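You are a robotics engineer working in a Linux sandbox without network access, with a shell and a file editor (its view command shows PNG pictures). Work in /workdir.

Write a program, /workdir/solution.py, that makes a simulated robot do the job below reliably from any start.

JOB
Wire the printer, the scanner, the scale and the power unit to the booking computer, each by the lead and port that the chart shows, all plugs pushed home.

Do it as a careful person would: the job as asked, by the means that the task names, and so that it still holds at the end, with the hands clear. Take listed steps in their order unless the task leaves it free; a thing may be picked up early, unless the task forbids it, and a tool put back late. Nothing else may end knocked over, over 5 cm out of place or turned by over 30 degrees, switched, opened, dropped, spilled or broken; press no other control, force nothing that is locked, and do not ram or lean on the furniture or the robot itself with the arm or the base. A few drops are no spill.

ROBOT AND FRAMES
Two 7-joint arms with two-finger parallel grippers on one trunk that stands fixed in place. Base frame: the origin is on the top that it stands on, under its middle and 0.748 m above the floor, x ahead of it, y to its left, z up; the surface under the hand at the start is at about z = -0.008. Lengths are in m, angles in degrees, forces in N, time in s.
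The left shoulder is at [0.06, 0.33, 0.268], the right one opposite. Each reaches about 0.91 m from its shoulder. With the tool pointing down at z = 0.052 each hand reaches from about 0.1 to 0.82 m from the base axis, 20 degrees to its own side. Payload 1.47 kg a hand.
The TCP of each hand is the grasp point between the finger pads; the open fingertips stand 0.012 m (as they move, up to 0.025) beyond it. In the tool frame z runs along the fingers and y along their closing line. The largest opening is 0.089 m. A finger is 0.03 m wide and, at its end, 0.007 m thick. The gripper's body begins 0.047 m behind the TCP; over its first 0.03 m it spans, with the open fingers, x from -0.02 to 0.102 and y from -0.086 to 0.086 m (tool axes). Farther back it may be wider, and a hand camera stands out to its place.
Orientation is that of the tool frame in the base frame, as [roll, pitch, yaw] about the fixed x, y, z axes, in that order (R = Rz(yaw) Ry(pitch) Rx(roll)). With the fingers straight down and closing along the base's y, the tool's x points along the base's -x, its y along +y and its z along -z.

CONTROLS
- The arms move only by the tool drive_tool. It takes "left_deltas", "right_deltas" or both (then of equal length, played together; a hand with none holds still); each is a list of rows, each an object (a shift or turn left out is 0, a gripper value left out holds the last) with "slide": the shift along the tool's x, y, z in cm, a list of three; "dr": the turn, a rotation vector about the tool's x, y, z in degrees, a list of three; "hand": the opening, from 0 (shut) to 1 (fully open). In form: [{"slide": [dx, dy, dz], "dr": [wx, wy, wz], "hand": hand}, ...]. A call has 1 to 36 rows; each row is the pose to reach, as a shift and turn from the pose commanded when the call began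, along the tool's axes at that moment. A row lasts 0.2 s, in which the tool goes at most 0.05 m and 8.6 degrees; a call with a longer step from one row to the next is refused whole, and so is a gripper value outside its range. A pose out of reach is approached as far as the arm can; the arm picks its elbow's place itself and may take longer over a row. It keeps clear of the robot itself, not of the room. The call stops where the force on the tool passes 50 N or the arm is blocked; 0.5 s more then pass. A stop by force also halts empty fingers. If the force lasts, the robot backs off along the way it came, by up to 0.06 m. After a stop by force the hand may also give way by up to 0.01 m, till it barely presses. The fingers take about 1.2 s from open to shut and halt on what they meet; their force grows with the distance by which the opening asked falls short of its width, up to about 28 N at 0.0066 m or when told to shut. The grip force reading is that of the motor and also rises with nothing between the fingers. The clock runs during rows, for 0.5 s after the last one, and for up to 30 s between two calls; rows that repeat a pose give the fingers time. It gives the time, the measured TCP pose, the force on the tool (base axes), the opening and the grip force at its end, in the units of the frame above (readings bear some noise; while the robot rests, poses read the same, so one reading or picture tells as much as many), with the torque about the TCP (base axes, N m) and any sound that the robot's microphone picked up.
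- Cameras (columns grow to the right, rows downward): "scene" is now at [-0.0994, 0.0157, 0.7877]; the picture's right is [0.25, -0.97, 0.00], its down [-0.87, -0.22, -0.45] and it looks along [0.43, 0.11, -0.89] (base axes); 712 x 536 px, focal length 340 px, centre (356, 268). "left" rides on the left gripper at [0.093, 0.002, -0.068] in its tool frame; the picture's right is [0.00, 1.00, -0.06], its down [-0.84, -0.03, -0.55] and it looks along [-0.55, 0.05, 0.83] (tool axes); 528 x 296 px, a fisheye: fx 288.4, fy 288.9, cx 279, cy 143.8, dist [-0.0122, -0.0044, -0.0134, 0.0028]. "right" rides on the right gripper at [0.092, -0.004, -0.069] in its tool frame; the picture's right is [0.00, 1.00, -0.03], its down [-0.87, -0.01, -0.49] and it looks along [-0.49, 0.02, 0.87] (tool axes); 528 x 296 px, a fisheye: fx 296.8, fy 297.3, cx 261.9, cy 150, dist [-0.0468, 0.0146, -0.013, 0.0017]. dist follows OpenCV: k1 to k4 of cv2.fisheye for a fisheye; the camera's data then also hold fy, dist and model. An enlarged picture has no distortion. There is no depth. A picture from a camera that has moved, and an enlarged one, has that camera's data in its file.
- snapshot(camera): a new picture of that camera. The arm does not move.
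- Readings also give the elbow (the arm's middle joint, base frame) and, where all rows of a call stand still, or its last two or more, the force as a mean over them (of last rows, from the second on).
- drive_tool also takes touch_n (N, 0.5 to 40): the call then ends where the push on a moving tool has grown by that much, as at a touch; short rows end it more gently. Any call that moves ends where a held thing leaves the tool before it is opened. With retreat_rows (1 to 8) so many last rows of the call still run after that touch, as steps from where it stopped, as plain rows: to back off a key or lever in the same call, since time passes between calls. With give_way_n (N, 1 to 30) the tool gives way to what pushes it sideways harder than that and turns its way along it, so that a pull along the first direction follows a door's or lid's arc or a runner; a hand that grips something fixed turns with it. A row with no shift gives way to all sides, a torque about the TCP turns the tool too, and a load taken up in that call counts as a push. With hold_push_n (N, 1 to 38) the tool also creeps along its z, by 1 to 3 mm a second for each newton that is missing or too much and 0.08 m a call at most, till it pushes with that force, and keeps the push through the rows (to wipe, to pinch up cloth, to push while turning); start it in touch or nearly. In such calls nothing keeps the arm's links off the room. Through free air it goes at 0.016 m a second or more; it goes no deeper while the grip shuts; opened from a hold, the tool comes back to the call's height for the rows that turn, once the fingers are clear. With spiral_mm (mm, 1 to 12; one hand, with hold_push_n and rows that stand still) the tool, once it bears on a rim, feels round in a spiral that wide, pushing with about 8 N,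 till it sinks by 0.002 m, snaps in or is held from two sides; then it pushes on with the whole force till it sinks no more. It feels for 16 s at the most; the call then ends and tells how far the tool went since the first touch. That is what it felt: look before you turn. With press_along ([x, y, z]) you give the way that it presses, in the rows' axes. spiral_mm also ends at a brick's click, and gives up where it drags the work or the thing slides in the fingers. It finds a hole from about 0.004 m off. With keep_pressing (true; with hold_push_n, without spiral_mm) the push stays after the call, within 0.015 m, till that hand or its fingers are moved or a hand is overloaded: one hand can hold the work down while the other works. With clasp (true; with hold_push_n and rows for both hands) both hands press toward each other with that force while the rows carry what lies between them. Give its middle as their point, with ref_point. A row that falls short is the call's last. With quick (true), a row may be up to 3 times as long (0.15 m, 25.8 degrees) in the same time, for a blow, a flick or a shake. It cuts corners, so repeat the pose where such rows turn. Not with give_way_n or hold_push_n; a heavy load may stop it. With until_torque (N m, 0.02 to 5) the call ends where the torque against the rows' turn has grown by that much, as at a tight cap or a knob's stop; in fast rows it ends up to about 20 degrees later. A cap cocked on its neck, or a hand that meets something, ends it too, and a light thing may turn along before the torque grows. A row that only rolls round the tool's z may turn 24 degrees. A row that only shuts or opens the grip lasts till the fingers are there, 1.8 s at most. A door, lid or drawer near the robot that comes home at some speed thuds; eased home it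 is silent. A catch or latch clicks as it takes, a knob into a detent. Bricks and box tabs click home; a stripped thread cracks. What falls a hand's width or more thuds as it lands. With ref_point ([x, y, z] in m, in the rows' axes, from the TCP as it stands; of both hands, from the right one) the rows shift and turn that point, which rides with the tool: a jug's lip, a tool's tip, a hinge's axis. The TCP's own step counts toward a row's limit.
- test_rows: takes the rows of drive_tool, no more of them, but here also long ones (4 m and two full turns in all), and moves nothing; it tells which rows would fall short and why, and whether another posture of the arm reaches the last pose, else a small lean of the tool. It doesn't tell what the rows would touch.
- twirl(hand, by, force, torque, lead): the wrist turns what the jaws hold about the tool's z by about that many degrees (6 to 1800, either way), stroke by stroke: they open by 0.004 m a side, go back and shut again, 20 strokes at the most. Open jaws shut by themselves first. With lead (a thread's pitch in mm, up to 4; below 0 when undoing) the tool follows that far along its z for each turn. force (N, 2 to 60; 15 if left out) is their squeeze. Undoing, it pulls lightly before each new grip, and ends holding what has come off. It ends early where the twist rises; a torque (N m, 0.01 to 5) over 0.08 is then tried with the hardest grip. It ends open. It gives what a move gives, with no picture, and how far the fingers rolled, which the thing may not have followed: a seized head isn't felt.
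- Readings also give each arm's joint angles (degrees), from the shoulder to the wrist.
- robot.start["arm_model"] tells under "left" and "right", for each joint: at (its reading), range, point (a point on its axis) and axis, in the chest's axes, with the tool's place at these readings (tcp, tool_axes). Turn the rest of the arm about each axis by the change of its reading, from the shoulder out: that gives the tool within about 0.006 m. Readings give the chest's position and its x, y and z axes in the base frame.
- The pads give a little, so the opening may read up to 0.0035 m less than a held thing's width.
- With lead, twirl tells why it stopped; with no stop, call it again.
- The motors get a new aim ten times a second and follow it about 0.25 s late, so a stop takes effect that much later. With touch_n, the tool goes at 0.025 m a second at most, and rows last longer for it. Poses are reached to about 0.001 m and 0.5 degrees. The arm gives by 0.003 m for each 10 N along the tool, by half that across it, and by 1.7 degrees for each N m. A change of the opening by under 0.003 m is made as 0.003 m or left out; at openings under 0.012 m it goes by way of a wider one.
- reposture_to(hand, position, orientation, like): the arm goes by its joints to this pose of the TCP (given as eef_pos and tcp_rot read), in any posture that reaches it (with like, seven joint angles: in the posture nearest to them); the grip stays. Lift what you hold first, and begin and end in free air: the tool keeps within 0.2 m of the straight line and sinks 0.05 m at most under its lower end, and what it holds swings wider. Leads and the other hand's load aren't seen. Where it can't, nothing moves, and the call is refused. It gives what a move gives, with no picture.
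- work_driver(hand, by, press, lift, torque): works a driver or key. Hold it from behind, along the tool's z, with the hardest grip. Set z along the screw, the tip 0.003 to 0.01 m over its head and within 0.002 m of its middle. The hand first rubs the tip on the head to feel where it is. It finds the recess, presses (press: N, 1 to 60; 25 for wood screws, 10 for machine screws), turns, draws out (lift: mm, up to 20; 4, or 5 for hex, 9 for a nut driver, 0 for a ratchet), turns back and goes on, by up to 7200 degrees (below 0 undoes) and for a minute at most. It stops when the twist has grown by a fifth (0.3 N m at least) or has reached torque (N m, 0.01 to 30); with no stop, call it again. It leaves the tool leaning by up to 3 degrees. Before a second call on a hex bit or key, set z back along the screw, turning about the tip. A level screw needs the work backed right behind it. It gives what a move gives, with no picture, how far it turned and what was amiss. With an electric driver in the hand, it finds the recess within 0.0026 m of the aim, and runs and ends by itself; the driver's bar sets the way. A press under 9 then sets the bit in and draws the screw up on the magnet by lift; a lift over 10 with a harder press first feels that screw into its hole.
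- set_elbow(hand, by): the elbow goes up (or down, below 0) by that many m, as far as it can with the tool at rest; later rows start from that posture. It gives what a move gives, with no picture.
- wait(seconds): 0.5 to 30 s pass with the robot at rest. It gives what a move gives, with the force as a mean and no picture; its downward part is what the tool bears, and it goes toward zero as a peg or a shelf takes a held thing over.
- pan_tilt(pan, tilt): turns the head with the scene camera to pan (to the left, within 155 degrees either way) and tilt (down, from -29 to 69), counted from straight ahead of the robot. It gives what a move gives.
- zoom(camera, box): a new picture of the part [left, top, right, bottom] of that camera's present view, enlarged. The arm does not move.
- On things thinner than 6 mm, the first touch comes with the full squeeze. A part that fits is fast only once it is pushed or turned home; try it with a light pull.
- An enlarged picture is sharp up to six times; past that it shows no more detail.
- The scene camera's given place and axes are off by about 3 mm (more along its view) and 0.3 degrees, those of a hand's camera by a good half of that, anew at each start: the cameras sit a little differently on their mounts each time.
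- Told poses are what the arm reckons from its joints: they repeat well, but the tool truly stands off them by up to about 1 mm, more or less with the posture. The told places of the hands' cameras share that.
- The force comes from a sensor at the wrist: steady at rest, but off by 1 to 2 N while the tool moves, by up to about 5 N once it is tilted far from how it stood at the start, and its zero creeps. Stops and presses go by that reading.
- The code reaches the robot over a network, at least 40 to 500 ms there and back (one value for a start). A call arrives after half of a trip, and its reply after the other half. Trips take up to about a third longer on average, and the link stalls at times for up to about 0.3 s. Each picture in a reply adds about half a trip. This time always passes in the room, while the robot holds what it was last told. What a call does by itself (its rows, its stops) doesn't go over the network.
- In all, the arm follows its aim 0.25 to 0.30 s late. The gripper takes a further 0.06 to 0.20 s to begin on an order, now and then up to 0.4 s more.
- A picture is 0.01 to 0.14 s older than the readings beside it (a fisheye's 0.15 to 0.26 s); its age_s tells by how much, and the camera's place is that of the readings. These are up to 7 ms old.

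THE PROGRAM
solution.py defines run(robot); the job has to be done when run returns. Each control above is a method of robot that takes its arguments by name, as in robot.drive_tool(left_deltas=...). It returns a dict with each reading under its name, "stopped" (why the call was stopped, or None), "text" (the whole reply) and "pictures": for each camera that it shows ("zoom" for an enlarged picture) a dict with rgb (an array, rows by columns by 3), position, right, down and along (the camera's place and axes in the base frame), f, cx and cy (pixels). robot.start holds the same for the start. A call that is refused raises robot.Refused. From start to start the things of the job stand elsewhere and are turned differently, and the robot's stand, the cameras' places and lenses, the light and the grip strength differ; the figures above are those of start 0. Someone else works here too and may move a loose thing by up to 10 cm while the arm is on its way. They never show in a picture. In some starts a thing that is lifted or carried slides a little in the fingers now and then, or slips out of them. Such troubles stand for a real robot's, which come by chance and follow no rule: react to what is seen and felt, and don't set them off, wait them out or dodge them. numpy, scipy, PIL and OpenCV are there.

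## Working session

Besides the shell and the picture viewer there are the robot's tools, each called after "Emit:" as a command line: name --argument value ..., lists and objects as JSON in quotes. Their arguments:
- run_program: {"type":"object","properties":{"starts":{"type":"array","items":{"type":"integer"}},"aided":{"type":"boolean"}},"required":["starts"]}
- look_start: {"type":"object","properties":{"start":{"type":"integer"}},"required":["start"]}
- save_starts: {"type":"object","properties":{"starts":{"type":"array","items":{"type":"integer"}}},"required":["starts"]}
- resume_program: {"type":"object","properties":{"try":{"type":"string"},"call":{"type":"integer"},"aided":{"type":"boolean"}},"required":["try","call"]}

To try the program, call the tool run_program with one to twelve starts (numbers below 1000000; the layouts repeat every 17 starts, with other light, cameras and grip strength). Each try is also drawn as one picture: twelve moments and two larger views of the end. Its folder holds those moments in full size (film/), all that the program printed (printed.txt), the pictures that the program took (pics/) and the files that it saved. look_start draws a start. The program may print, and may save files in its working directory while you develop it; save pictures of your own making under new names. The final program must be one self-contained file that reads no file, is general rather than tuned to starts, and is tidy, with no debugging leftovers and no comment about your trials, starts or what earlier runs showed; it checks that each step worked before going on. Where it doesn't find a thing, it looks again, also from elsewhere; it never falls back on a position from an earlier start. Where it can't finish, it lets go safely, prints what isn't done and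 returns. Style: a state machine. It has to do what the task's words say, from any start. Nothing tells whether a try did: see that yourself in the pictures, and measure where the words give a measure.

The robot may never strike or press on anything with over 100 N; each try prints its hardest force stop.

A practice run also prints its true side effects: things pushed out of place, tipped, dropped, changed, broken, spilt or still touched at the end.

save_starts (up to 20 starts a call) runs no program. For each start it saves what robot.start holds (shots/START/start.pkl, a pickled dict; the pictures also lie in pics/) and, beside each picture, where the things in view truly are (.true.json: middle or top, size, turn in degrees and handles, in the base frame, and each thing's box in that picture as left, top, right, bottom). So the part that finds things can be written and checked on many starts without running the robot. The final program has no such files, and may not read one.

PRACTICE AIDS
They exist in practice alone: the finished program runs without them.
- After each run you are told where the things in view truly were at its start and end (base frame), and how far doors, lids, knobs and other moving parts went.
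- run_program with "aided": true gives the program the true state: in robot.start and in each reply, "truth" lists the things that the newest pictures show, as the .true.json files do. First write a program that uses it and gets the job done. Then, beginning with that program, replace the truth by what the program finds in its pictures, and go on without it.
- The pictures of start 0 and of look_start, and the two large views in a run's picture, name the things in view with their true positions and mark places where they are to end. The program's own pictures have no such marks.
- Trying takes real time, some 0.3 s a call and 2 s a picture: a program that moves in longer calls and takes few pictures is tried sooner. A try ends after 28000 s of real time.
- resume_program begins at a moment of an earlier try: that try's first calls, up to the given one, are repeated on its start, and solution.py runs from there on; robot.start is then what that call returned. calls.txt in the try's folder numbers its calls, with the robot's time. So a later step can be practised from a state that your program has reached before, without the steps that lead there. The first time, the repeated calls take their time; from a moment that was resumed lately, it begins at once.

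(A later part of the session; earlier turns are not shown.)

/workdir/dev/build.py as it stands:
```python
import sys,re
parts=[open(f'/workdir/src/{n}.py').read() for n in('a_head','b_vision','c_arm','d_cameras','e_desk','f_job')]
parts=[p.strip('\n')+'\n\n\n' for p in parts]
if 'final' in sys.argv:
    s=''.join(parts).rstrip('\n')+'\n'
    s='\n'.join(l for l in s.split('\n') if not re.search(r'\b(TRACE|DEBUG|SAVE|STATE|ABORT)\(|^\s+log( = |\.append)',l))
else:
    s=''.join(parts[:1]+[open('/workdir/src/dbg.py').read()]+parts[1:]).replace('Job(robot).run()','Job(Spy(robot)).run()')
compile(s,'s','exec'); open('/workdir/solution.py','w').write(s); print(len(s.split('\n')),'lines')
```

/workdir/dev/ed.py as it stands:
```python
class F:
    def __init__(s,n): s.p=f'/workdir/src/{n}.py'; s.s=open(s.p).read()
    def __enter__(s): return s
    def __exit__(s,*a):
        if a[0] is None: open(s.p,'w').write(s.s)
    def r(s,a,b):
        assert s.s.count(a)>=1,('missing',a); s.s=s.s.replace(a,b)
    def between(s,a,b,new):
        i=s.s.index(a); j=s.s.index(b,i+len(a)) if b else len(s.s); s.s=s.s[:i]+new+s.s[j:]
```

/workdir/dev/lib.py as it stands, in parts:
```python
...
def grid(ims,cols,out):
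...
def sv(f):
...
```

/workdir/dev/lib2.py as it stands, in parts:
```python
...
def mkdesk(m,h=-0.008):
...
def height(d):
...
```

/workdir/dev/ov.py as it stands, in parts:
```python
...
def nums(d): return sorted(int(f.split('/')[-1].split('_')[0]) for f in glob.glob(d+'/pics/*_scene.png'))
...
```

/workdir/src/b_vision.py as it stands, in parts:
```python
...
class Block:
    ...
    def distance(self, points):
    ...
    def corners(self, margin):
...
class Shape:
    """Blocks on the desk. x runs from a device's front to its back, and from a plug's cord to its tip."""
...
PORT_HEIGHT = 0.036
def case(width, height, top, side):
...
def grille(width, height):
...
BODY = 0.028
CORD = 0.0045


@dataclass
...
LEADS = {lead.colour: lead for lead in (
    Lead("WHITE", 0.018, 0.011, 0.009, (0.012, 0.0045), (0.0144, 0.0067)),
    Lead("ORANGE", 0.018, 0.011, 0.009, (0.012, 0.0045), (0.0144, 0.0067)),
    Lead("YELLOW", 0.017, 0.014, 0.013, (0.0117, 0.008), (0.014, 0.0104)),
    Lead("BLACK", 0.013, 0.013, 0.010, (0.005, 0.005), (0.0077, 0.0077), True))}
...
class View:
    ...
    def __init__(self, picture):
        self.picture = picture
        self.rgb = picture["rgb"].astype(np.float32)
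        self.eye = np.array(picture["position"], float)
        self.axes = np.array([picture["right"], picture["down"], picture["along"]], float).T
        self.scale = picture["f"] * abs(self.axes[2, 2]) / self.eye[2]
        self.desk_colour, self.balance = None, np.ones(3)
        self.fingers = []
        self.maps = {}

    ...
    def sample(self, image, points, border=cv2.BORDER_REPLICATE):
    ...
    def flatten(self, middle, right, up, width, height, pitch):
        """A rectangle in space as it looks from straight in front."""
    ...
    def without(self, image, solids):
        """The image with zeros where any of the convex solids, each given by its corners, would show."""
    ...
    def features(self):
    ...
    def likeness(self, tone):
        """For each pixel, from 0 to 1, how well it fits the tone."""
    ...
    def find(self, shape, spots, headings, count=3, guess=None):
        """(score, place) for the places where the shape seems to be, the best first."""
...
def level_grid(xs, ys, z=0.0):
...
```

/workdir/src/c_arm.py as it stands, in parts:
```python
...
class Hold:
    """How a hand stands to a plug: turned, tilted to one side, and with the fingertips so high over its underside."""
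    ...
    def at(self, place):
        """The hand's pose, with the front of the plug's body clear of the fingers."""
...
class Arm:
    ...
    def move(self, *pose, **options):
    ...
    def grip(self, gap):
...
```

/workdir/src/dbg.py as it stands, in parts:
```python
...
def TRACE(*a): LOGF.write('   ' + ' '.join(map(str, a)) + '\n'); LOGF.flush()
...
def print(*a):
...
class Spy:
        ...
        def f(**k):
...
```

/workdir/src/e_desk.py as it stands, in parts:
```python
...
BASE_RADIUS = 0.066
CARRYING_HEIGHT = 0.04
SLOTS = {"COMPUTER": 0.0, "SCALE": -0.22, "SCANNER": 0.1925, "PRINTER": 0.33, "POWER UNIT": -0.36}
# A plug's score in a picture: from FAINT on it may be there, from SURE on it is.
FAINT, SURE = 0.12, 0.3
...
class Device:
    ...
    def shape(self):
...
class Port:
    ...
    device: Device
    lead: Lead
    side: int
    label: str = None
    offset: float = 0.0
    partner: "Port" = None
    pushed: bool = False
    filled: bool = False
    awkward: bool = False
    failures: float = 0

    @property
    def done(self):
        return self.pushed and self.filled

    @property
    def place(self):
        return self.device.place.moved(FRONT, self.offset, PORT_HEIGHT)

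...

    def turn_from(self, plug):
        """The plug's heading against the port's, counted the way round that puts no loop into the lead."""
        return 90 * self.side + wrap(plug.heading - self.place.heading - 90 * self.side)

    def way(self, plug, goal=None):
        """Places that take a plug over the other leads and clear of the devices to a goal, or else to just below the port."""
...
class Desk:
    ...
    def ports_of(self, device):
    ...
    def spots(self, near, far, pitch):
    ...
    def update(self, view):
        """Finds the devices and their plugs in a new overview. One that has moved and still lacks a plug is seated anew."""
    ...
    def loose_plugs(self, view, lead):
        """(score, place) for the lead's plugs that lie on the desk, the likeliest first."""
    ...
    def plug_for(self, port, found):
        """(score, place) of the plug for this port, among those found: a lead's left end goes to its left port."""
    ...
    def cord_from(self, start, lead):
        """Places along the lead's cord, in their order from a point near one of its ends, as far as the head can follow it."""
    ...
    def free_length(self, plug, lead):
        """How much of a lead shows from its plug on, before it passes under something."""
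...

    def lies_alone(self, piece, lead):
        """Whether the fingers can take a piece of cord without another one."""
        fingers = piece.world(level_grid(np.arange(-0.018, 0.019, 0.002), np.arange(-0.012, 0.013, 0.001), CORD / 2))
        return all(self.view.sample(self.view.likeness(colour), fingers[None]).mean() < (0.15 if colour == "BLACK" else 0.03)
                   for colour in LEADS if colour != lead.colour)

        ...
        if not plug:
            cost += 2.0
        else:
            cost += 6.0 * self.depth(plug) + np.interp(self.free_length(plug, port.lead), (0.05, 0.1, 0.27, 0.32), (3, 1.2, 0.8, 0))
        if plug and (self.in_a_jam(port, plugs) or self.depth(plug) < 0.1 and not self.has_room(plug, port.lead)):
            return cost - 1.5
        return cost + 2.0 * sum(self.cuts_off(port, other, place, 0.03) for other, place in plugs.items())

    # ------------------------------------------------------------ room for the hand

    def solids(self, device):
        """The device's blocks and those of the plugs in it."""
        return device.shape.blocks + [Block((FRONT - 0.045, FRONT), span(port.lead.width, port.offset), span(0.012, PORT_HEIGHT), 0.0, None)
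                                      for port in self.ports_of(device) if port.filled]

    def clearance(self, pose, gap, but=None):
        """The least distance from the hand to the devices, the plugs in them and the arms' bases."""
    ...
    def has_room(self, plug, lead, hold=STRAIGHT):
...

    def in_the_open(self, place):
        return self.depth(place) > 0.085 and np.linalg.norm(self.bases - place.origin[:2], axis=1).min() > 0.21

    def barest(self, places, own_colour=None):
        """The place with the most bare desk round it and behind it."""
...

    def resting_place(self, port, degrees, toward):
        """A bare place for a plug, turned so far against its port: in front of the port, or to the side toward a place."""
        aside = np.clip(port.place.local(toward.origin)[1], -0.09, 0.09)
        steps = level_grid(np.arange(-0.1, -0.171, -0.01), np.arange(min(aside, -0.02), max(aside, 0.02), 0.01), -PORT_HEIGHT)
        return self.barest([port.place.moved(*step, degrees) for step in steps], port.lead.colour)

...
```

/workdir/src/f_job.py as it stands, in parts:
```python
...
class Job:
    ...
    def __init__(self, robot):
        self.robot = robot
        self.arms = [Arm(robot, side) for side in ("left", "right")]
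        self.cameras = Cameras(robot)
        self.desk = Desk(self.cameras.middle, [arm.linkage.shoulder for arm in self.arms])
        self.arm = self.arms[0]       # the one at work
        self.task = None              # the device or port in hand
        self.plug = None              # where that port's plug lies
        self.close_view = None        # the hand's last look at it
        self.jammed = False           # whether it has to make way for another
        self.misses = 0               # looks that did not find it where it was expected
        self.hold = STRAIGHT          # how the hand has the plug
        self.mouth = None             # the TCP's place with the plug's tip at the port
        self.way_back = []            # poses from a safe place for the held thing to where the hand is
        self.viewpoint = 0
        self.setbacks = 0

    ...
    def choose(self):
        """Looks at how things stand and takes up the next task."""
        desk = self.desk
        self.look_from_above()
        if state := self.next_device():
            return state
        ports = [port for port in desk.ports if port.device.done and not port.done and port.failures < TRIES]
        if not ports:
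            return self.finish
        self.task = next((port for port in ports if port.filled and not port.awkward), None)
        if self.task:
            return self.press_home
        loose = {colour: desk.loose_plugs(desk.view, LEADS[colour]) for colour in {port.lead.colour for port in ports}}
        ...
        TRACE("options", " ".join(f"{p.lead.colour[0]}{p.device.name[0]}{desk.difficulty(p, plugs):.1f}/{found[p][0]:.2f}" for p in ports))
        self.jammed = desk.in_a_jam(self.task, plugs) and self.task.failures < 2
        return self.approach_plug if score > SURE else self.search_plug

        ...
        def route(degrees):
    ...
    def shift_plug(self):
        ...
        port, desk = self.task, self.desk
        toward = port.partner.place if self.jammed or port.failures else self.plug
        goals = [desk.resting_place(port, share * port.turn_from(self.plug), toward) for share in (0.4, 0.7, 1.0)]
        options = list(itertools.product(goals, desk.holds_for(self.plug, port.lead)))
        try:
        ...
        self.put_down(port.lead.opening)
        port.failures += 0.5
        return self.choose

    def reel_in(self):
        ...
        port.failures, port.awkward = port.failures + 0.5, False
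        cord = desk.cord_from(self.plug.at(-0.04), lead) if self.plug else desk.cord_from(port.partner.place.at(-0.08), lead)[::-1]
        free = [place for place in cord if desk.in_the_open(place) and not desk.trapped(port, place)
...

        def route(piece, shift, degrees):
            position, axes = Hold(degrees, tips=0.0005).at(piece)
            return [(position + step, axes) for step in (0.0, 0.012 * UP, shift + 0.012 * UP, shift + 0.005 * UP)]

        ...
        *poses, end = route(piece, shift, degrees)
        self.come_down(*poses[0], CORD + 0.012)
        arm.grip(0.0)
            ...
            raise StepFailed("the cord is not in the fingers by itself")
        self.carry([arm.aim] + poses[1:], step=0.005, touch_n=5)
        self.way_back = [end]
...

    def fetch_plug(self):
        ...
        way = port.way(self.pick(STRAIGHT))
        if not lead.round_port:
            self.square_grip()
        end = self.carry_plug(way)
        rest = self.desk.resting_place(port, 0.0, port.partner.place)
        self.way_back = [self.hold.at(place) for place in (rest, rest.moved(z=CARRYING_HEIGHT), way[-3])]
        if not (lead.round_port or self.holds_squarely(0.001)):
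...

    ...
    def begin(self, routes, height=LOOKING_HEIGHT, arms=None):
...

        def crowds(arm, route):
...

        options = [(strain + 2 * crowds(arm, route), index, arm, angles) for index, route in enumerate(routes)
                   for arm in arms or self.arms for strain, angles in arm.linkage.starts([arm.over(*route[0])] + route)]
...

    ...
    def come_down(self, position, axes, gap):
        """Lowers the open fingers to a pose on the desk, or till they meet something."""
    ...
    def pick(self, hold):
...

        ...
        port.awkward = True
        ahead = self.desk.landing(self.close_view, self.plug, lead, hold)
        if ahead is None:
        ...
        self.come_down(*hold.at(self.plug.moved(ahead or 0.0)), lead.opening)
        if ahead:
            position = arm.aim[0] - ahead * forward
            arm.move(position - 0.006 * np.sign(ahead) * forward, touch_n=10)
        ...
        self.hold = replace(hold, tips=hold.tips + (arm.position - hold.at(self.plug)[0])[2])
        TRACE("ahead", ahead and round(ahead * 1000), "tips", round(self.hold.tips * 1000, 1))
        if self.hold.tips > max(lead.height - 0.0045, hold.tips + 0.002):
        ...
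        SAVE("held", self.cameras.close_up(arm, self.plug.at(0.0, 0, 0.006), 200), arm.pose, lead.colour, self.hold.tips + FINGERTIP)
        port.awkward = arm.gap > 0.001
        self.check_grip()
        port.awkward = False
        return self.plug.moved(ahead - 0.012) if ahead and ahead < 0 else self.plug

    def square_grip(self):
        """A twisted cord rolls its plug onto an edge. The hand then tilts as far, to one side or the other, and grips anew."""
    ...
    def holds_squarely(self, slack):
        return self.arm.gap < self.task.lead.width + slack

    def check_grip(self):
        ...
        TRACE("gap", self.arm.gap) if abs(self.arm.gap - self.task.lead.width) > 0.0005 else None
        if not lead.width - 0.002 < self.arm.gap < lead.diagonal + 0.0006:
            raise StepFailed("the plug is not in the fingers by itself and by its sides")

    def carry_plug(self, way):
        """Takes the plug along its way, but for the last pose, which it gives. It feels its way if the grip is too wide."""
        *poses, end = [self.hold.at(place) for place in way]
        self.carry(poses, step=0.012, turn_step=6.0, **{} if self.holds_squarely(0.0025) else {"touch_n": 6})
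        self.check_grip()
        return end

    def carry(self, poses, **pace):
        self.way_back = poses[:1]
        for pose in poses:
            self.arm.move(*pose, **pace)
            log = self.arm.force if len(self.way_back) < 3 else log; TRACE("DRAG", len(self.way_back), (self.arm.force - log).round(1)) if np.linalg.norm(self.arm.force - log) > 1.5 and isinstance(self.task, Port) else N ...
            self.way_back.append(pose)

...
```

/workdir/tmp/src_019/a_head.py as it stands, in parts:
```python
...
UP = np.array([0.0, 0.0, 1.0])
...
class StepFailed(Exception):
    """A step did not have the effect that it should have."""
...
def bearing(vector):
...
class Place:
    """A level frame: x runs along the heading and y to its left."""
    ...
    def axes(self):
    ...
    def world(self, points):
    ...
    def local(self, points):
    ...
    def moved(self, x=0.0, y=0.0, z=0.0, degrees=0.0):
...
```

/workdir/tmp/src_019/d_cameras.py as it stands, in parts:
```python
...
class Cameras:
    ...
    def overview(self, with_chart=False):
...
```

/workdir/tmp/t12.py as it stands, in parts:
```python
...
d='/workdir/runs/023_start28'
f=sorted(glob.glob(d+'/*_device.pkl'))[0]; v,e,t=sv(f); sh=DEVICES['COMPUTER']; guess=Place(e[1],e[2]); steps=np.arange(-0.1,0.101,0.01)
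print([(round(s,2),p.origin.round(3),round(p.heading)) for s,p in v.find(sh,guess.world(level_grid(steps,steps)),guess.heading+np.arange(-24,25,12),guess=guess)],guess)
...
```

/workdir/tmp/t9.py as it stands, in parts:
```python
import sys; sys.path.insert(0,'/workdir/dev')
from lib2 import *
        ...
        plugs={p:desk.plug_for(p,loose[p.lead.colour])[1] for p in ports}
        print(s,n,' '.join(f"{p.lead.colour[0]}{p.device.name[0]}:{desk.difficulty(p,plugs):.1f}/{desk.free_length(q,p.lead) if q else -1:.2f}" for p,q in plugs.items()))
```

View /workdir/tmp/a.png

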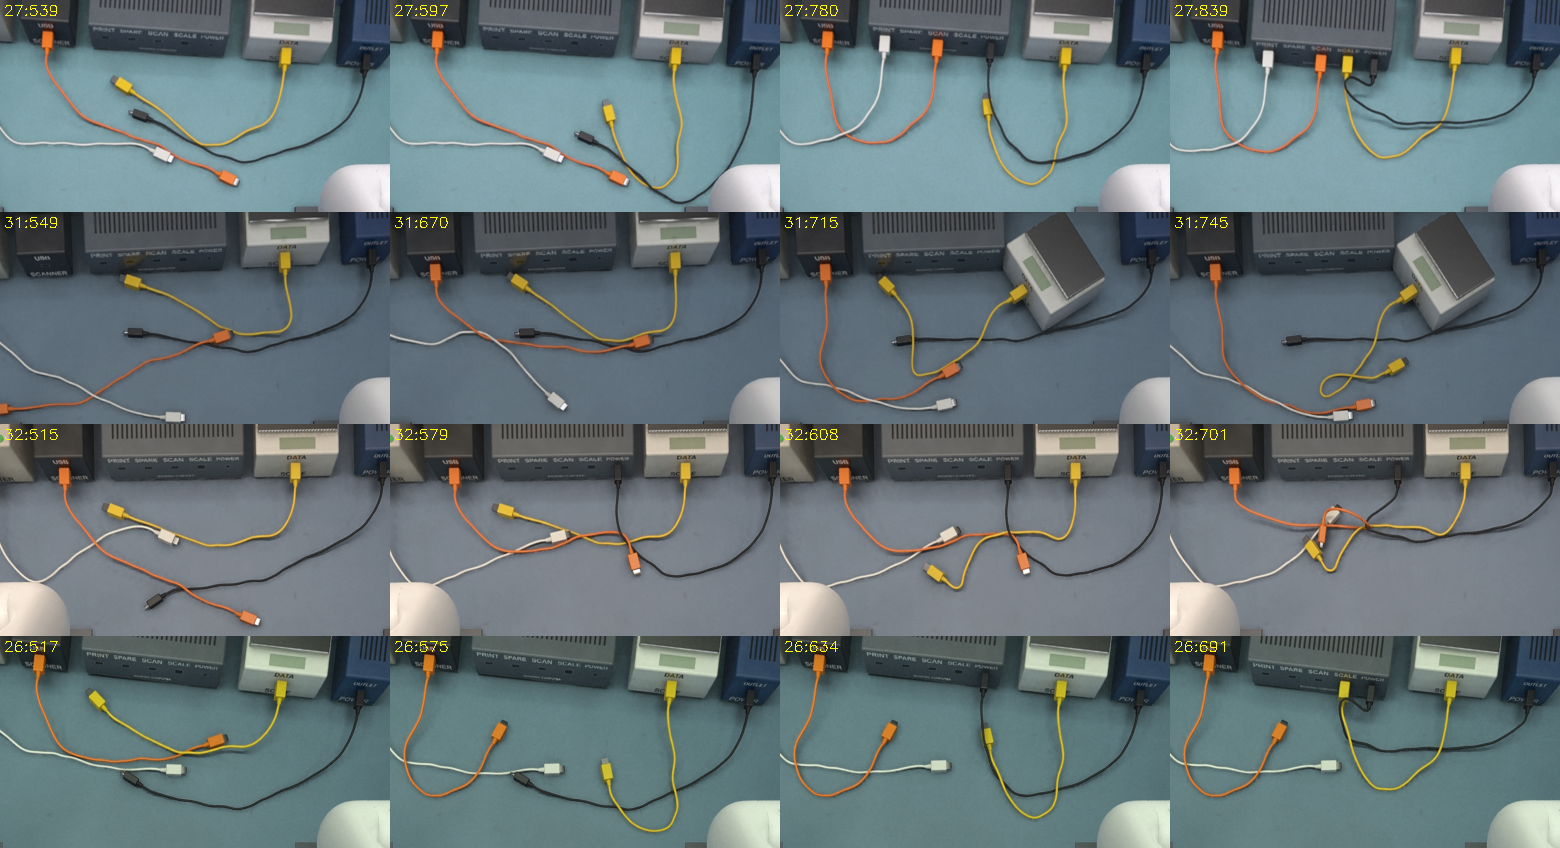

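```bash
cd /workdir && cp -r src tmp/src_023 && cat > tmp/e.py <<'E'
import sys; sys.path.insert(0,'/workdir/dev')
from ed import F
with F('b_vision') as f:
    f.r('''picture["rgb"].astype(np.float32)
        self.eye''','''np.asarray(picture["rgb"], np.float32)
        self.eye''')
with F('e_desk') as f:
    f.r('''CARRYING_HEIGHT = 0.04
''','''CARRYING_HEIGHT = 0.04
LOOP_DEPTH = 0.175
''')
    f.r('''    awkward: bool = False
''','''    awkward: bool = False
    shifted: bool = False
''')
    f.r('''    def turn_from(self, plug):''','''    def loop(self):
        """Points along the loop in which the lead lies when both of its ends are in, from this end on."""
        here, there, angles = self.place.origin, self.partner.place.origin, np.linspace(0, np.pi, 41)[:, None]
        return (here + there + np.cos(angles) * (here - there)) / 2 - np.sin(angles) * LOOP_DEPTH * self.place.axes[:, 0]

    def cuts_off(self, other, plug):
        """Whether this end of the loop runs between another port and its plug."""
        (xs, ys, _), (x, y, _) = other.place.local(self.loop()[20::-1]).T, other.place.local(plug.origin)
        return other.side * ys[-1] > 0 and x > xs[0] and other.side * (y - np.interp(x, xs, ys)) > 0

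    def harm(self, other, plug):
        """From 0 to 3, how much this lead, once in, is in the way of a plug that goes to another port of its kind."""
        if not plug or other is self or bool(other.label) != bool(self.label):
            return 0.0
        covers = np.interp(min(map(plug.distance, self.loop())), (0.02, 0.045), (3, 0))
        return max(covers, self.cuts_off(other, plug) * (1.5 if other.side == self.side else 3))

    def turn_from(self, plug):''')
    f.between('''    def lies_alone(''','''    # ------------------------------------------------------------ room''','''    def lies_alone(self, place, lead, gap):
        """Whether fingers that are so far open can take the lead at a place without another one."""
        fingers = place.world(level_grid(np.arange(-0.02, 0.019, 0.002), np.linspace(-1, 1, 25) * (gap / 2 + 0.004), CORD / 2))
        return all(self.view.sample(self.view.likeness(colour), fingers[None]).mean() < (0.12 if colour == "BLACK" else 0.03)
                   for colour in LEADS if colour != lead.colour)

    def trapped(self, port, place):
        """Whether a plug that is brought back from this place would hook a lead from the other side that is already in."""
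        return any(other.filled and other.partner.filled and other.label and other.side != port.side and other.cuts_off(port, place)
                   for other in self.ports_of(port.device))

    def in_a_jam(self, port, plugs):
        """Whether this lead, once in, would be in another's way, while its own plug lies where others would be in its way."""
        return (not port.shifted and sum(port.harm(*item) for item in plugs.items()) > 2.5
                and sum(other.harm(port, plugs[port]) for other in plugs) > 2)

    def difficulty(self, port, plugs):
        """The outer ends go in before those at the computer, which draws the leads apart.

        Of each kind, a plug comes the sooner the more freely it lies and the less its lead will be in the others' way.
        """
        plug, lead = plugs[port], port.lead
        cost = 0.4 * port.failures ** 2 + 10.0 * (port.device is self.computer)
        harm = sum(port.harm(*item) for item in plugs.items())
        if not plug:
            return cost + harm + 3.0
        pinned = np.interp(self.free_length(plug, lead), (0.05, 0.1, 0.27, 0.32), (3, 1.2, 0.6, 0))
        crowded = 0.0 if self.lies_alone(plug, lead, lead.opening) else 1.5
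        if self.depth(plug) < 0.1 and not self.has_room(plug, lead):
            harm = 0.0
        return cost + 4.0 * self.depth(plug) + pinned + crowded + (min(harm, 2.5) if self.in_a_jam(port, plugs) else harm)

''')
    f.between('''    def resting_place(''',None,'''    def resting_place(self, port):
        """A bare place for a plug before its port, out of the other leads' way and turned as an evenly bent cord turns it."""
        def drawbacks(place):
            return 4 * (not self.in_the_open(place)) + round(sum(other.harm(port, place) for other in self.ports))

        places = [port.place.moved(-depth, port.side * aside, -PORT_HEIGHT, port.side * 400 * (depth - 0.04))
                  for depth in np.arange(0.1, 0.25 if port.label else 0.16, 0.015) for aside in np.arange(-0.045, 0.1, 0.015)]
        ratings = [drawbacks(place) for place in places]
        return self.barest([place for place, rating in zip(places, ratings) if rating == min(ratings)], port.lead.colour)

    def pulls(self, port, plug):
        """(piece of the cord, shift) for pulls that draw a plug out to about where that piece lies, without stretching the lead."""
        lead, anchor = port.lead, port.partner.place.moved(-0.04)
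        cord = self.cord_from(plug.at(-0.04), lead) if plug else self.cord_from(anchor.at(-0.04), lead)[::-1]
        for index, piece in enumerate(cord):
            end, rest = plug or cord[0], cord[index:] + [anchor]
            length = sum(one.distance(other.origin) for one, other in zip(rest, rest[1:])) if port.partner.filled else np.inf
            if (plug and plug.distance(piece.origin) < 0.045 or length < 0.08 or self.trapped(port, piece)
                    or self.near_a_base(piece) or not self.lies_alone(piece, lead, CORD_OPENING)):
                continue
            onward = bearing(rest[1].origin - ([end] + cord)[index].origin)
            goals = [Place(piece.origin, onward + degrees).moved(share * (0.07 + end.distance(piece.origin)))
                     for share in (1.0, 0.6) for degrees in sorted(range(-75, 76, 15), key=abs)]
            yield from [(piece, goal.origin - piece.origin) for goal in goals
                        if self.in_the_open(goal) and goal.distance(anchor.origin) < length - 0.01][:1]

    def landing(self, view, plug, lead, hold):
        """How far ahead of their hold on a plug, and how far open, the fingers can come down between the leads, if anywhere."""
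        own = [block.corners(0.0015) for block in lead.plug.blocks] + [lead.plug.blocks[1].corners(0.003) - (0.012, 0, 0)]
        strands = view.without(view.strands(LEADS), [plug.world(corners) for corners in own])
        beside = [(ahead, lead.opening) for ahead in sorted(np.arange(-7, 17) * 0.003, key=abs)]
        for ahead, gap in beside + [(lead.tip + 0.039, 0.0), (-0.028, 0.012)]:
            across = np.linspace(-1, 1, 23) * (gap / 2 + 0.008)
            fingers = plug.moved(ahead).world(np.vstack([level_grid(np.arange(-0.022, 0.012, 0.002), across, z) for z in (0.003, 0.022)]))
            if view.sample(strands, fingers[None]).mean() < 0.005 and self.has_room(plug.moved(ahead), lead, hold):
                return ahead, gap
        return None
''')
    f.r('''    def in_the_open(self, place):
        return self.depth(place) > 0.085 and np.linalg.norm(self.bases - place.origin[:2], axis=1).min() > 0.21
''','''    def near_a_base(self, place):
        return np.linalg.norm(self.bases - place.origin[:2], axis=1).min() < 0.21

    def in_the_open(self, place):
        return self.depth(place) > 0.085 and not self.near_a_base(place)
''')
with F('b_vision') as f:
    f.r('''CORD = 0.0045
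''','''CORD = 0.0045
CORD_OPENING = CORD + 0.012
''')
with F('f_job') as f:
    f.r('''        self.jammed = desk.in_a_jam(self.task, plugs) and self.task.failures < 2''','''        self.jammed = desk.in_a_jam(self.task, plugs)''')
    f.between('''        toward = port.partner.place if self.jammed''','''        options = list(itertools''','''        rest = desk.resting_place(port)
        goals = [rest.moved(degrees=share * (port.turn_from(self.plug) - port.turn_from(rest))) for share in (0.0, 0.5, 1.0)]
''')
    f.r('''        port.failures += 0.5
        return self.choose''','''        port.failures, port.shifted = port.failures + 0.5, True
        return self.choose''')
    f.between('''        cord = desk.cord_from(self.plug.at(-0.04)''','''        def route(piece, shift''','''        options = [(piece, shift, degrees) for piece, shift in desk.pulls(port, self.plug) for degrees in (0, 180)
                   if desk.has_room(piece, lead, Hold(degrees))][:4]
        if not options:
            raise StepFailed(f"neither the {lead.colour} plug nor its cord can be got at")

''')
    f.r('''(0.0, 0.012 * UP, shift + 0.012 * UP, shift + 0.005 * UP)''','''(0.0, 0.016 * UP, shift + 0.016 * UP, shift + 0.005 * UP)''')
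    f.r('CORD + 0.012','CORD_OPENING')
    f.r('''        rest = self.desk.resting_place(port, 0.0, port.partner.place)
''','''        rest = self.desk.resting_place(port)
        rest.heading = np.clip(rest.heading, *sorted((way[0].heading, way[-1].heading)))
''')
    f.r('''        options = [(strain + 2 * crowds(arm, route), index''','''        options = [(strain + 2 * crowds(arm, route) + 0.2 * index, index''')
    f.between('''        ahead = self.desk.landing(''','''        if ahead:
''','''        landing = self.desk.landing(self.close_view, self.plug, lead, hold)
        if not landing:
            hold = replace(hold, tips=max(hold.tips, CORD + 0.0005))
        ahead, gap = landing or (0.0, lead.opening)
        self.come_down(*hold.at(self.plug.moved(ahead)), gap)
        if gap < lead.opening:
            arm.grip(lead.opening)
''')
    f.r('''TRACE("ahead", ahead and round(ahead * 1000), "tips"''','''TRACE("ahead", landing and (ahead and round(ahead * 1000)), "tips"''')
    f.r('''        port.awkward = arm.gap > 0.001
        self.check_grip()
        port.awkward = False
        return self.plug.moved(ahead - 0.012) if ahead and ahead < 0 else self.plug''','''        port.awkward = arm.gap > CORD
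        self.check_grip()
        return self.plug.moved(ahead - 0.012) if ahead < 0 else self.plug''')
    f.r('''        if not lead.round_port:
            self.square_grip()''','''        if self.arm.gap > lead.width and not lead.round_port:
            self.square_grip()''')
    f.r('''        return self.arm.gap < self.task.lead.width + slack''','''        return abs(self.arm.gap - self.task.lead.width) < slack''')
    f.r('''lead.width - 0.002 < self.arm.gap < lead.diagonal + 0.0006:
            raise StepFailed("the plug is not in the fingers by itself and by its sides")''','''lead.height - 0.002 < self.arm.gap < lead.diagonal + 0.0006:
            raise StepFailed("the plug is not in the fingers by itself")''')
    f.between('''        """Takes the plug along its way, but for''','''        return end
''','''        """Takes the plug along its way, but for the last pose, which it gives. It stops if another lead is caught."""
        *poses, end = [self.hold.at(place) for place in way]
        self.arm.move(*poses[0], step=0.01, turn_step=6.0)
        self.carry(poses, step=0.005, turn_step=6.0, touch_n=4)
        self.task.awkward = False
        self.check_grip()
''')
    f.r('''        self.way_back = poses[:1]
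        for pose in poses:
''','''        """Goes on from the first of the poses through the others."""
        self.way_back = poses[:1]
        for pose in poses[1:]:
''')
    f.r('len(self.way_back) < 3 else log','len(self.way_back) < 2 else log')
    f.r('''self.carry([arm.aim] + poses[1:], step''','''self.carry(poses, step''')
    f.r('''        self.task = None
        for arm in sorted''','''        self.task = self.desk.view = None
        for arm in sorted''')
E
python tmp/e.py; python dev/build.py; python dev/names.py; grep -h "^   gap" runs/02[03]*/log.txt | awk '{print $2}' | sort | uniq -c | tr -s ' \n' ' '
sed -i 's|/{desk.free_length(q,p.lead) if q else -1:.2f}"|/{desk.free_length(q,p.lead) if q else -1:.2f}/h{sum(p.harm(*i) for i in plugs.items()):.0f}{chr(67)*bool(q and not desk.lies_alone(q,p.lead,p.lead.opening))}{chr(74)*bool(desk.in_a_jam(p,plugs))}"|' tmp/t9.py
python tmp/t9.py 023:27:539,597 023:31:670 023:32:515 023:26:517,575 019:21:492 019:24:576 | sed 's/PORT[A-Za-z ]*True //g'
```

```text
1804 lines
undefined set()
unused {'time'}
no attr set()
 2 0.0109 1 0.0112 1 0.0179 5 0.0185 3 0.0188 4 0.0189 2 0.0191 7 0.0192 5 0.0196 13 0.02 3 0.0204 4 0.0207 27 539 WC:12.6/0.53/h0C OC:19.4/0.15/h6C YC:11.9/0.47/h2 BC:10.5/0.61/h0
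27 597 WC:12.2/0.53/h0C OC:13.4/0.15/h0C YC:14.0/0.13/h3J BC:13.1/0.58/h3J
31 670 WC:11.7/0.24/h0 OC:14.7/0.31/h6CJ YC:10.1/0.46/h4J BC:15.1/0.25/h3CJ
32 515 WC:15.3/0.19/h3CJ OC:18.5/0.49/h6C YC:12.8/0.12/h0C BC:12.9/0.28/h0C
26 517 WC:13.1/0.53/h3J OC:16.0/0.09/h5CJ YC:10.2/0.46/h5J BC:15.2/0.64/h3C
26 575 WC:11.8/0.18/h0 OC:12.4/0.48/h2 YC:10.6/0.47/h0 BC:15.5/0.30/h3C
21 492 WC:12.3/0.54/h1 OC:11.0/0.21/h6J YC:13.8/0.24/h4J BC:12.8/0.68/h3J
24 576 WC:13.7/0.31/h3 OC:11.7/0.48/h6C YC:16.4/0.05/h2C BC:11.6/0.35/h0C
```

```bash
cd /workdir && cat > tmp/t14.py <<'E'
import sys; sys.path.insert(0,'/workdir/dev')
from lib2 import *
steps=np.arange(-0.1,0.101,0.01)
for tone in ('dark','slate'):
    sh=Shape([case(0.24, 0.064, None, tone), grille(0.203, 0.064)]); out=[]
    for d in sorted(glob.glob('/workdir/runs/0[12][903]_*')):
        if int(d.split('runs/')[1][:3])<19: continue
        f=sorted(glob.glob(d+'/*_device.pkl'))[0]; v,e,t=sv(f); guess=Place(e[1],e[2])
        r=v.find(sh,guess.world(level_grid(steps,steps)),guess.heading+np.arange(-24,25,12),guess=guess)
        out.append('%.2f/%.2f'%(max([s for s,p in r if p.distance(guess.origin)<0.025]+[0]),max([s for s,p in r if p.distance(guess.origin)>=0.025]+[0])))
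    print(tone,' '.join(out)); out=[]
    for d in sorted(glob.glob('/workdir/runs/02[03]_*'))[::2]:
        v,m=overview(d,33); desk=mkdesk(m,height(d)); r=v.find(sh,desk.spots(0.24,0.7,0.01),np.arange(-84,85,12))
        out.append('%.2f/%.2f'%(r[0][0],r[1][0] if len(r)>1 else 0))
    print(' scene',' '.join(out))
E
python tmp/t14.py
```

```text
dark 0.31/0.00 0.37/0.00 0.30/0.00 0.40/0.00 0.40/0.00 0.32/0.00 0.29/0.00 0.31/0.00 0.40/0.00 0.26/0.13 0.28/0.00 0.45/0.00 0.11/0.11 0.24/0.00 0.38/0.00 0.26/0.00 0.27/0.00 0.20/0.14Traceback (most recent call last):
  File "/workdir/tmp/t14.py", line 13, in <module>
    v,m=overview(d,33); desk=mkdesk(m,height(d)); r=v.find(sh,desk.spots(0.24,0.7,0.01),np.arange(-84,85,12))
        ~~~~~~~~^^^^^^
  File "/workdir/dev/ov.py", line 7, in overview
    i=[k for k,f in enumerate(fs) if f.endswith('_scene.png') and int(f.split('/')[-1].split('_')[0])==n][0]
      ~~~~~~~~~~~~~~~~~~~~~~~~~~~~~~~~~~~~~~~~~~~~~~~~~~~~~~~~~~~~~~~~~~~~~~~~~~~~~~~~~~~~~~~~~~~~~~~~~~~^^^
IndexError: list index out of range
```

```bash
cd /workdir && cat > tmp/e.py <<'E'
import sys; sys.path.insert(0,'/workdir/dev')
from ed import F
with F('e_desk') as f:
    f.between('''        shown = self.view.likeness("narrow''','''        x, y, _ = (self.row''','''        grid = self.row.world(level_grid(xs, ys, CORD)).reshape(len(xs), -1, 3)
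        masks = {tone: self.view.sample(self.view.likeness(tone), grid) > 0.62 for tone in ("narrow and dark", "WHITE", "ORANGE", "YELLOW")}
        mask = masks.get(lead.colour, masks["narrow and dark"] & (sum(masks.values()) == 1))
''')
    f.r('''    def lies_alone(''','''    def crosses_a_lead(self, plug, goal, lead):
        """Whether the straight way from a plug to a point goes over another lead."""
        way = np.linspace(plug.origin, (*goal[:2], plug.origin[2]), 200) + CORD * UP
        others = self.view.sample(self.view.strands(LEADS.keys() - {lead.colour}), way[None])[0]
        return np.any(others[np.linalg.norm(way - way[0], axis=1) > 0.03] > 0.6)

    def lies_alone(''')
    f.r('''        crowded = 0.0 if''','''        pinned *= 3 if self.crosses_a_lead(plug, port.place.at(-0.12), lead) else 1
        crowded = 0.0 if''')
E
python tmp/e.py; python tmp/t9.py 023:32:515 019:21:492,251 | sed 's/PORT[A-Za-z ]*True //g'; sed -i 's/overview(d,33)/overview(d,nums(d)[2])/' tmp/t14.py; python tmp/t14.py | tail -3
```

```text
32 515 WC:15.3/0.19/h3CJ OC:18.5/0.49/h6C YC:15.1/0.12/h0C BC:13.8/0.28/h0C
21 492 WC:12.3/0.54/h1 OC:12.6/0.21/h6J YC:13.8/0.24/h4J BC:12.8/0.68/h3J
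21 251 WP:0.7/0.38/h0 WC:25.3/0.00/h5 OS:0.8/0.28/h0 OC:12.3/0.24/h6J YS:0.3/0.34/h0 YC:17.7/0.15/h4CJ BP:0.5/0.63/h0 BC:10.1/0.63/h3J
 scene 0.48/0.00 0.36/0.00 0.42/0.00 0.43/0.00 0.39/0.00 0.41/0.27 0.43/0.00
slate 0.24/0.00 0.28/0.00 0.27/0.00 0.26/0.11 0.27/0.00 0.26/0.00 0.27/0.10 0.23/0.15 0.26/0.00 0.26/0.00 0.27/0.12 0.29/0.18 0.22/0.15 0.27/0.00 0.27/0.00 0.26/0.00 0.25/0.12 0.27/0.00
 scene 0.29/0.11 0.28/0.10 0.29/0.12 0.26/0.15 0.27/0.00 0.30/0.12 0.30/0.12
```

```bash
cd /workdir && cat > tmp/e.py <<'E'
import sys; sys.path.insert(0,'/workdir/dev')
from ed import F
with F('e_desk') as f:
    f.between('''        masks = {tone''','''        x, y, _ = (self.row''','''        mask = self.view.sample(self.view.likeness(lead.colour), grid) > 0.62
        if lead.colour == "BLACK":
            light, neck = self.view.features["light"], plug.world(level_grid(np.arange(-0.05, 0.0, 0.002), np.arange(-4, 5) * 0.002, CORD))
            mask = self.view.sample(light, grid) < 0.7 * np.median(self.view.sample(light, neck.reshape(-1, 9, 3)).min(axis=1))
''')
    f.r('''before it passes under something."""''','''before it passes under something. Black has to be darker than shadows."""''')
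with F('b_vision') as f:
    f.r('''    "narrow and dark": {"light": (-3.0, -0.35), "below": (0.45, 9.0)},
''','')
    f.r('''    "dark": {''','''    "dim": {"light": (-3.0, -0.38), "red": (-0.25, 0.10), "blue": (-0.14, 0.13)},
    "dark": {''')
E
python tmp/e.py; sed -i 's/for p,q in plugs.items()))/for p,q in plugs.items() if p.lead.colour[0] in os.environ.get("C","WOYB")))/; 2a import os' tmp/t9.py; C=B python tmp/t9.py 023:32:515 019:21:492,251 023:27:539 023:26:575 023:31:715 020:22:619,650 019:24:576 | sed 's/PORT[A-Za-z ]*True //g'; sed -i "s/('dark','slate')/('dim',)/" tmp/t14.py; python tmp/t14.py
```

```text
32 515 BC:21.4/0.00/h0C
21 492 BC:21.8/0.00/h3J
21 251 BP:1.3/0.21/h0 BC:10.1/0.58/h3J
27 539 BC:19.5/0.00/h0
26 575 BC:24.2/0.00/h3C
31 715 BC:10.4/0.39/h0
22 619 BP:3.0/-1.00/h0 BC:21.0/0.00/h1
22 650 BC:16.4/0.26/h4
24 576 BC:12.4/0.30/h0C
dim 0.32/0.00 0.35/0.00 0.34/0.00 0.38/0.00 0.37/0.00 0.32/0.00 0.34/0.00 0.33/0.00 0.40/0.00 0.37/0.00 0.36/0.26 0.44/0.33 0.28/0.00 0.35/0.00 0.36/0.00 0.32/0.00 0.30/0.00 0.38/0.00
 scene 0.40/0.00 0.34/0.00 0.40/0.26 0.40/0.00 0.35/0.28 0.40/0.00 0.40/0.00
```

```bash
cd /workdir && cat > tmp/e.py <<'E'
import sys; sys.path.insert(0,'/workdir/dev')
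from ed import F
with F('e_desk') as f:
    f.between('''        if lead.colour == "BLACK":
            light''','''        x, y, _ = (self.row''','''        if lead.colour == "BLACK":
            light, near = self.view.sample(self.view.features["light"], grid), np.linalg.norm(grid - plug.origin, axis=2)
            mask = mask & (near < 0.04) | (light < 0.65 * np.percentile(light[near < 0.04], 3))
''')
with F('b_vision') as f:
    f.r('case(0.24, 0.064, None, "dark")','case(0.24, 0.064, None, "dim")')
E
python tmp/e.py; C=B python tmp/t9.py 023:32:515 019:21:492,251 023:27:539 023:26:575 023:31:715 020:22:619,650 019:24:576 | sed 's/PORT[A-Za-z ]*True //g'; ls dev
```

```text
32 515 BC:15.9/0.10/h0C
21 492 BC:12.8/0.58/h3J
21 251 BP:0.5/0.62/h0 BC:10.1/0.59/h3J
27 539 BC:10.5/0.57/h0
26 575 BC:16.2/0.29/h3C
31 715 BC:10.4/0.47/h0
22 619 BP:3.0/-1.00/h0 BC:14.4/0.21/h1
22 650 BC:16.3/0.27/h4
24 576 BC:13.5/0.26/h0C
base.py
build.py
ed.py
exp.py
layouts.pkl
layouts.py
lg.py
lib.py
lib2.py
mont.py
names.py
ov.py
ov2.py
pk.py
pm.py
pushes.py
rows.pkl
sm.py
vs.py
```

```bash
cd /workdir && python dev/build.py; python dev/names.py; cat > tmp/t15.py <<'E'
import sys,time; sys.path.insert(0,'/workdir/dev')
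from lib2 import *
ims=[]
for a in sys.argv[1:]:
    r,s,n,c=a.split(':'); d=glob.glob(f'/workdir/runs/{r}_start{s}')[0]
    n=min(nums(d)[1:],key=lambda k:abs(k-int(n))); v,m=overview(d,n); desk=mkdesk(m,height(d)); desk.update(v); desk.row=desk.computer.place
    y=desk.row.origin[1]; W=.7; w=390; im=v.flatten(np.array([.3,y,0.0]),np.array([0,-1,0]),np.array([1,0,0]),W,.38,W/w).astype(np.uint8)[...,::-1].copy()
    px=lambda p:(int(w/2-(p[1]-y)*w/W),int(im.shape[0]/2-(p[0]-.3)*w/W))
    for p in desk.ports:
        if p.label and p.lead.colour[0] in c:
            q=desk.plug_for(p,desk.loose_plugs(v,p.lead))[1]; t0=time.time(); rest=desk.resting_place(p); print('|',round(time.time()-t0,1),end='')
            cv2.arrowedLine(im,px(rest.at(-.02)),px(rest.at(.02)),(255,0,255),2)
            for piece,shift in list(desk.pulls(p,q))[:2]: cv2.arrowedLine(im,px(piece.origin),px(piece.origin+shift),(0,255,0),1)
    ims.append(im)
grid(ims,4,'/workdir/tmp/a.png')
E
python tmp/t15.py 023:27:780:Y 023:31:670:YO 020:22:852:B 019:21:492:B | sed 's/PORT[A-Za-z ]*True //g'
```

```text
1814 lines
undefined set()
unused {'time'}
no attr set()
| 0.1| 0.1| 0.1| 0.1| 0.1
```

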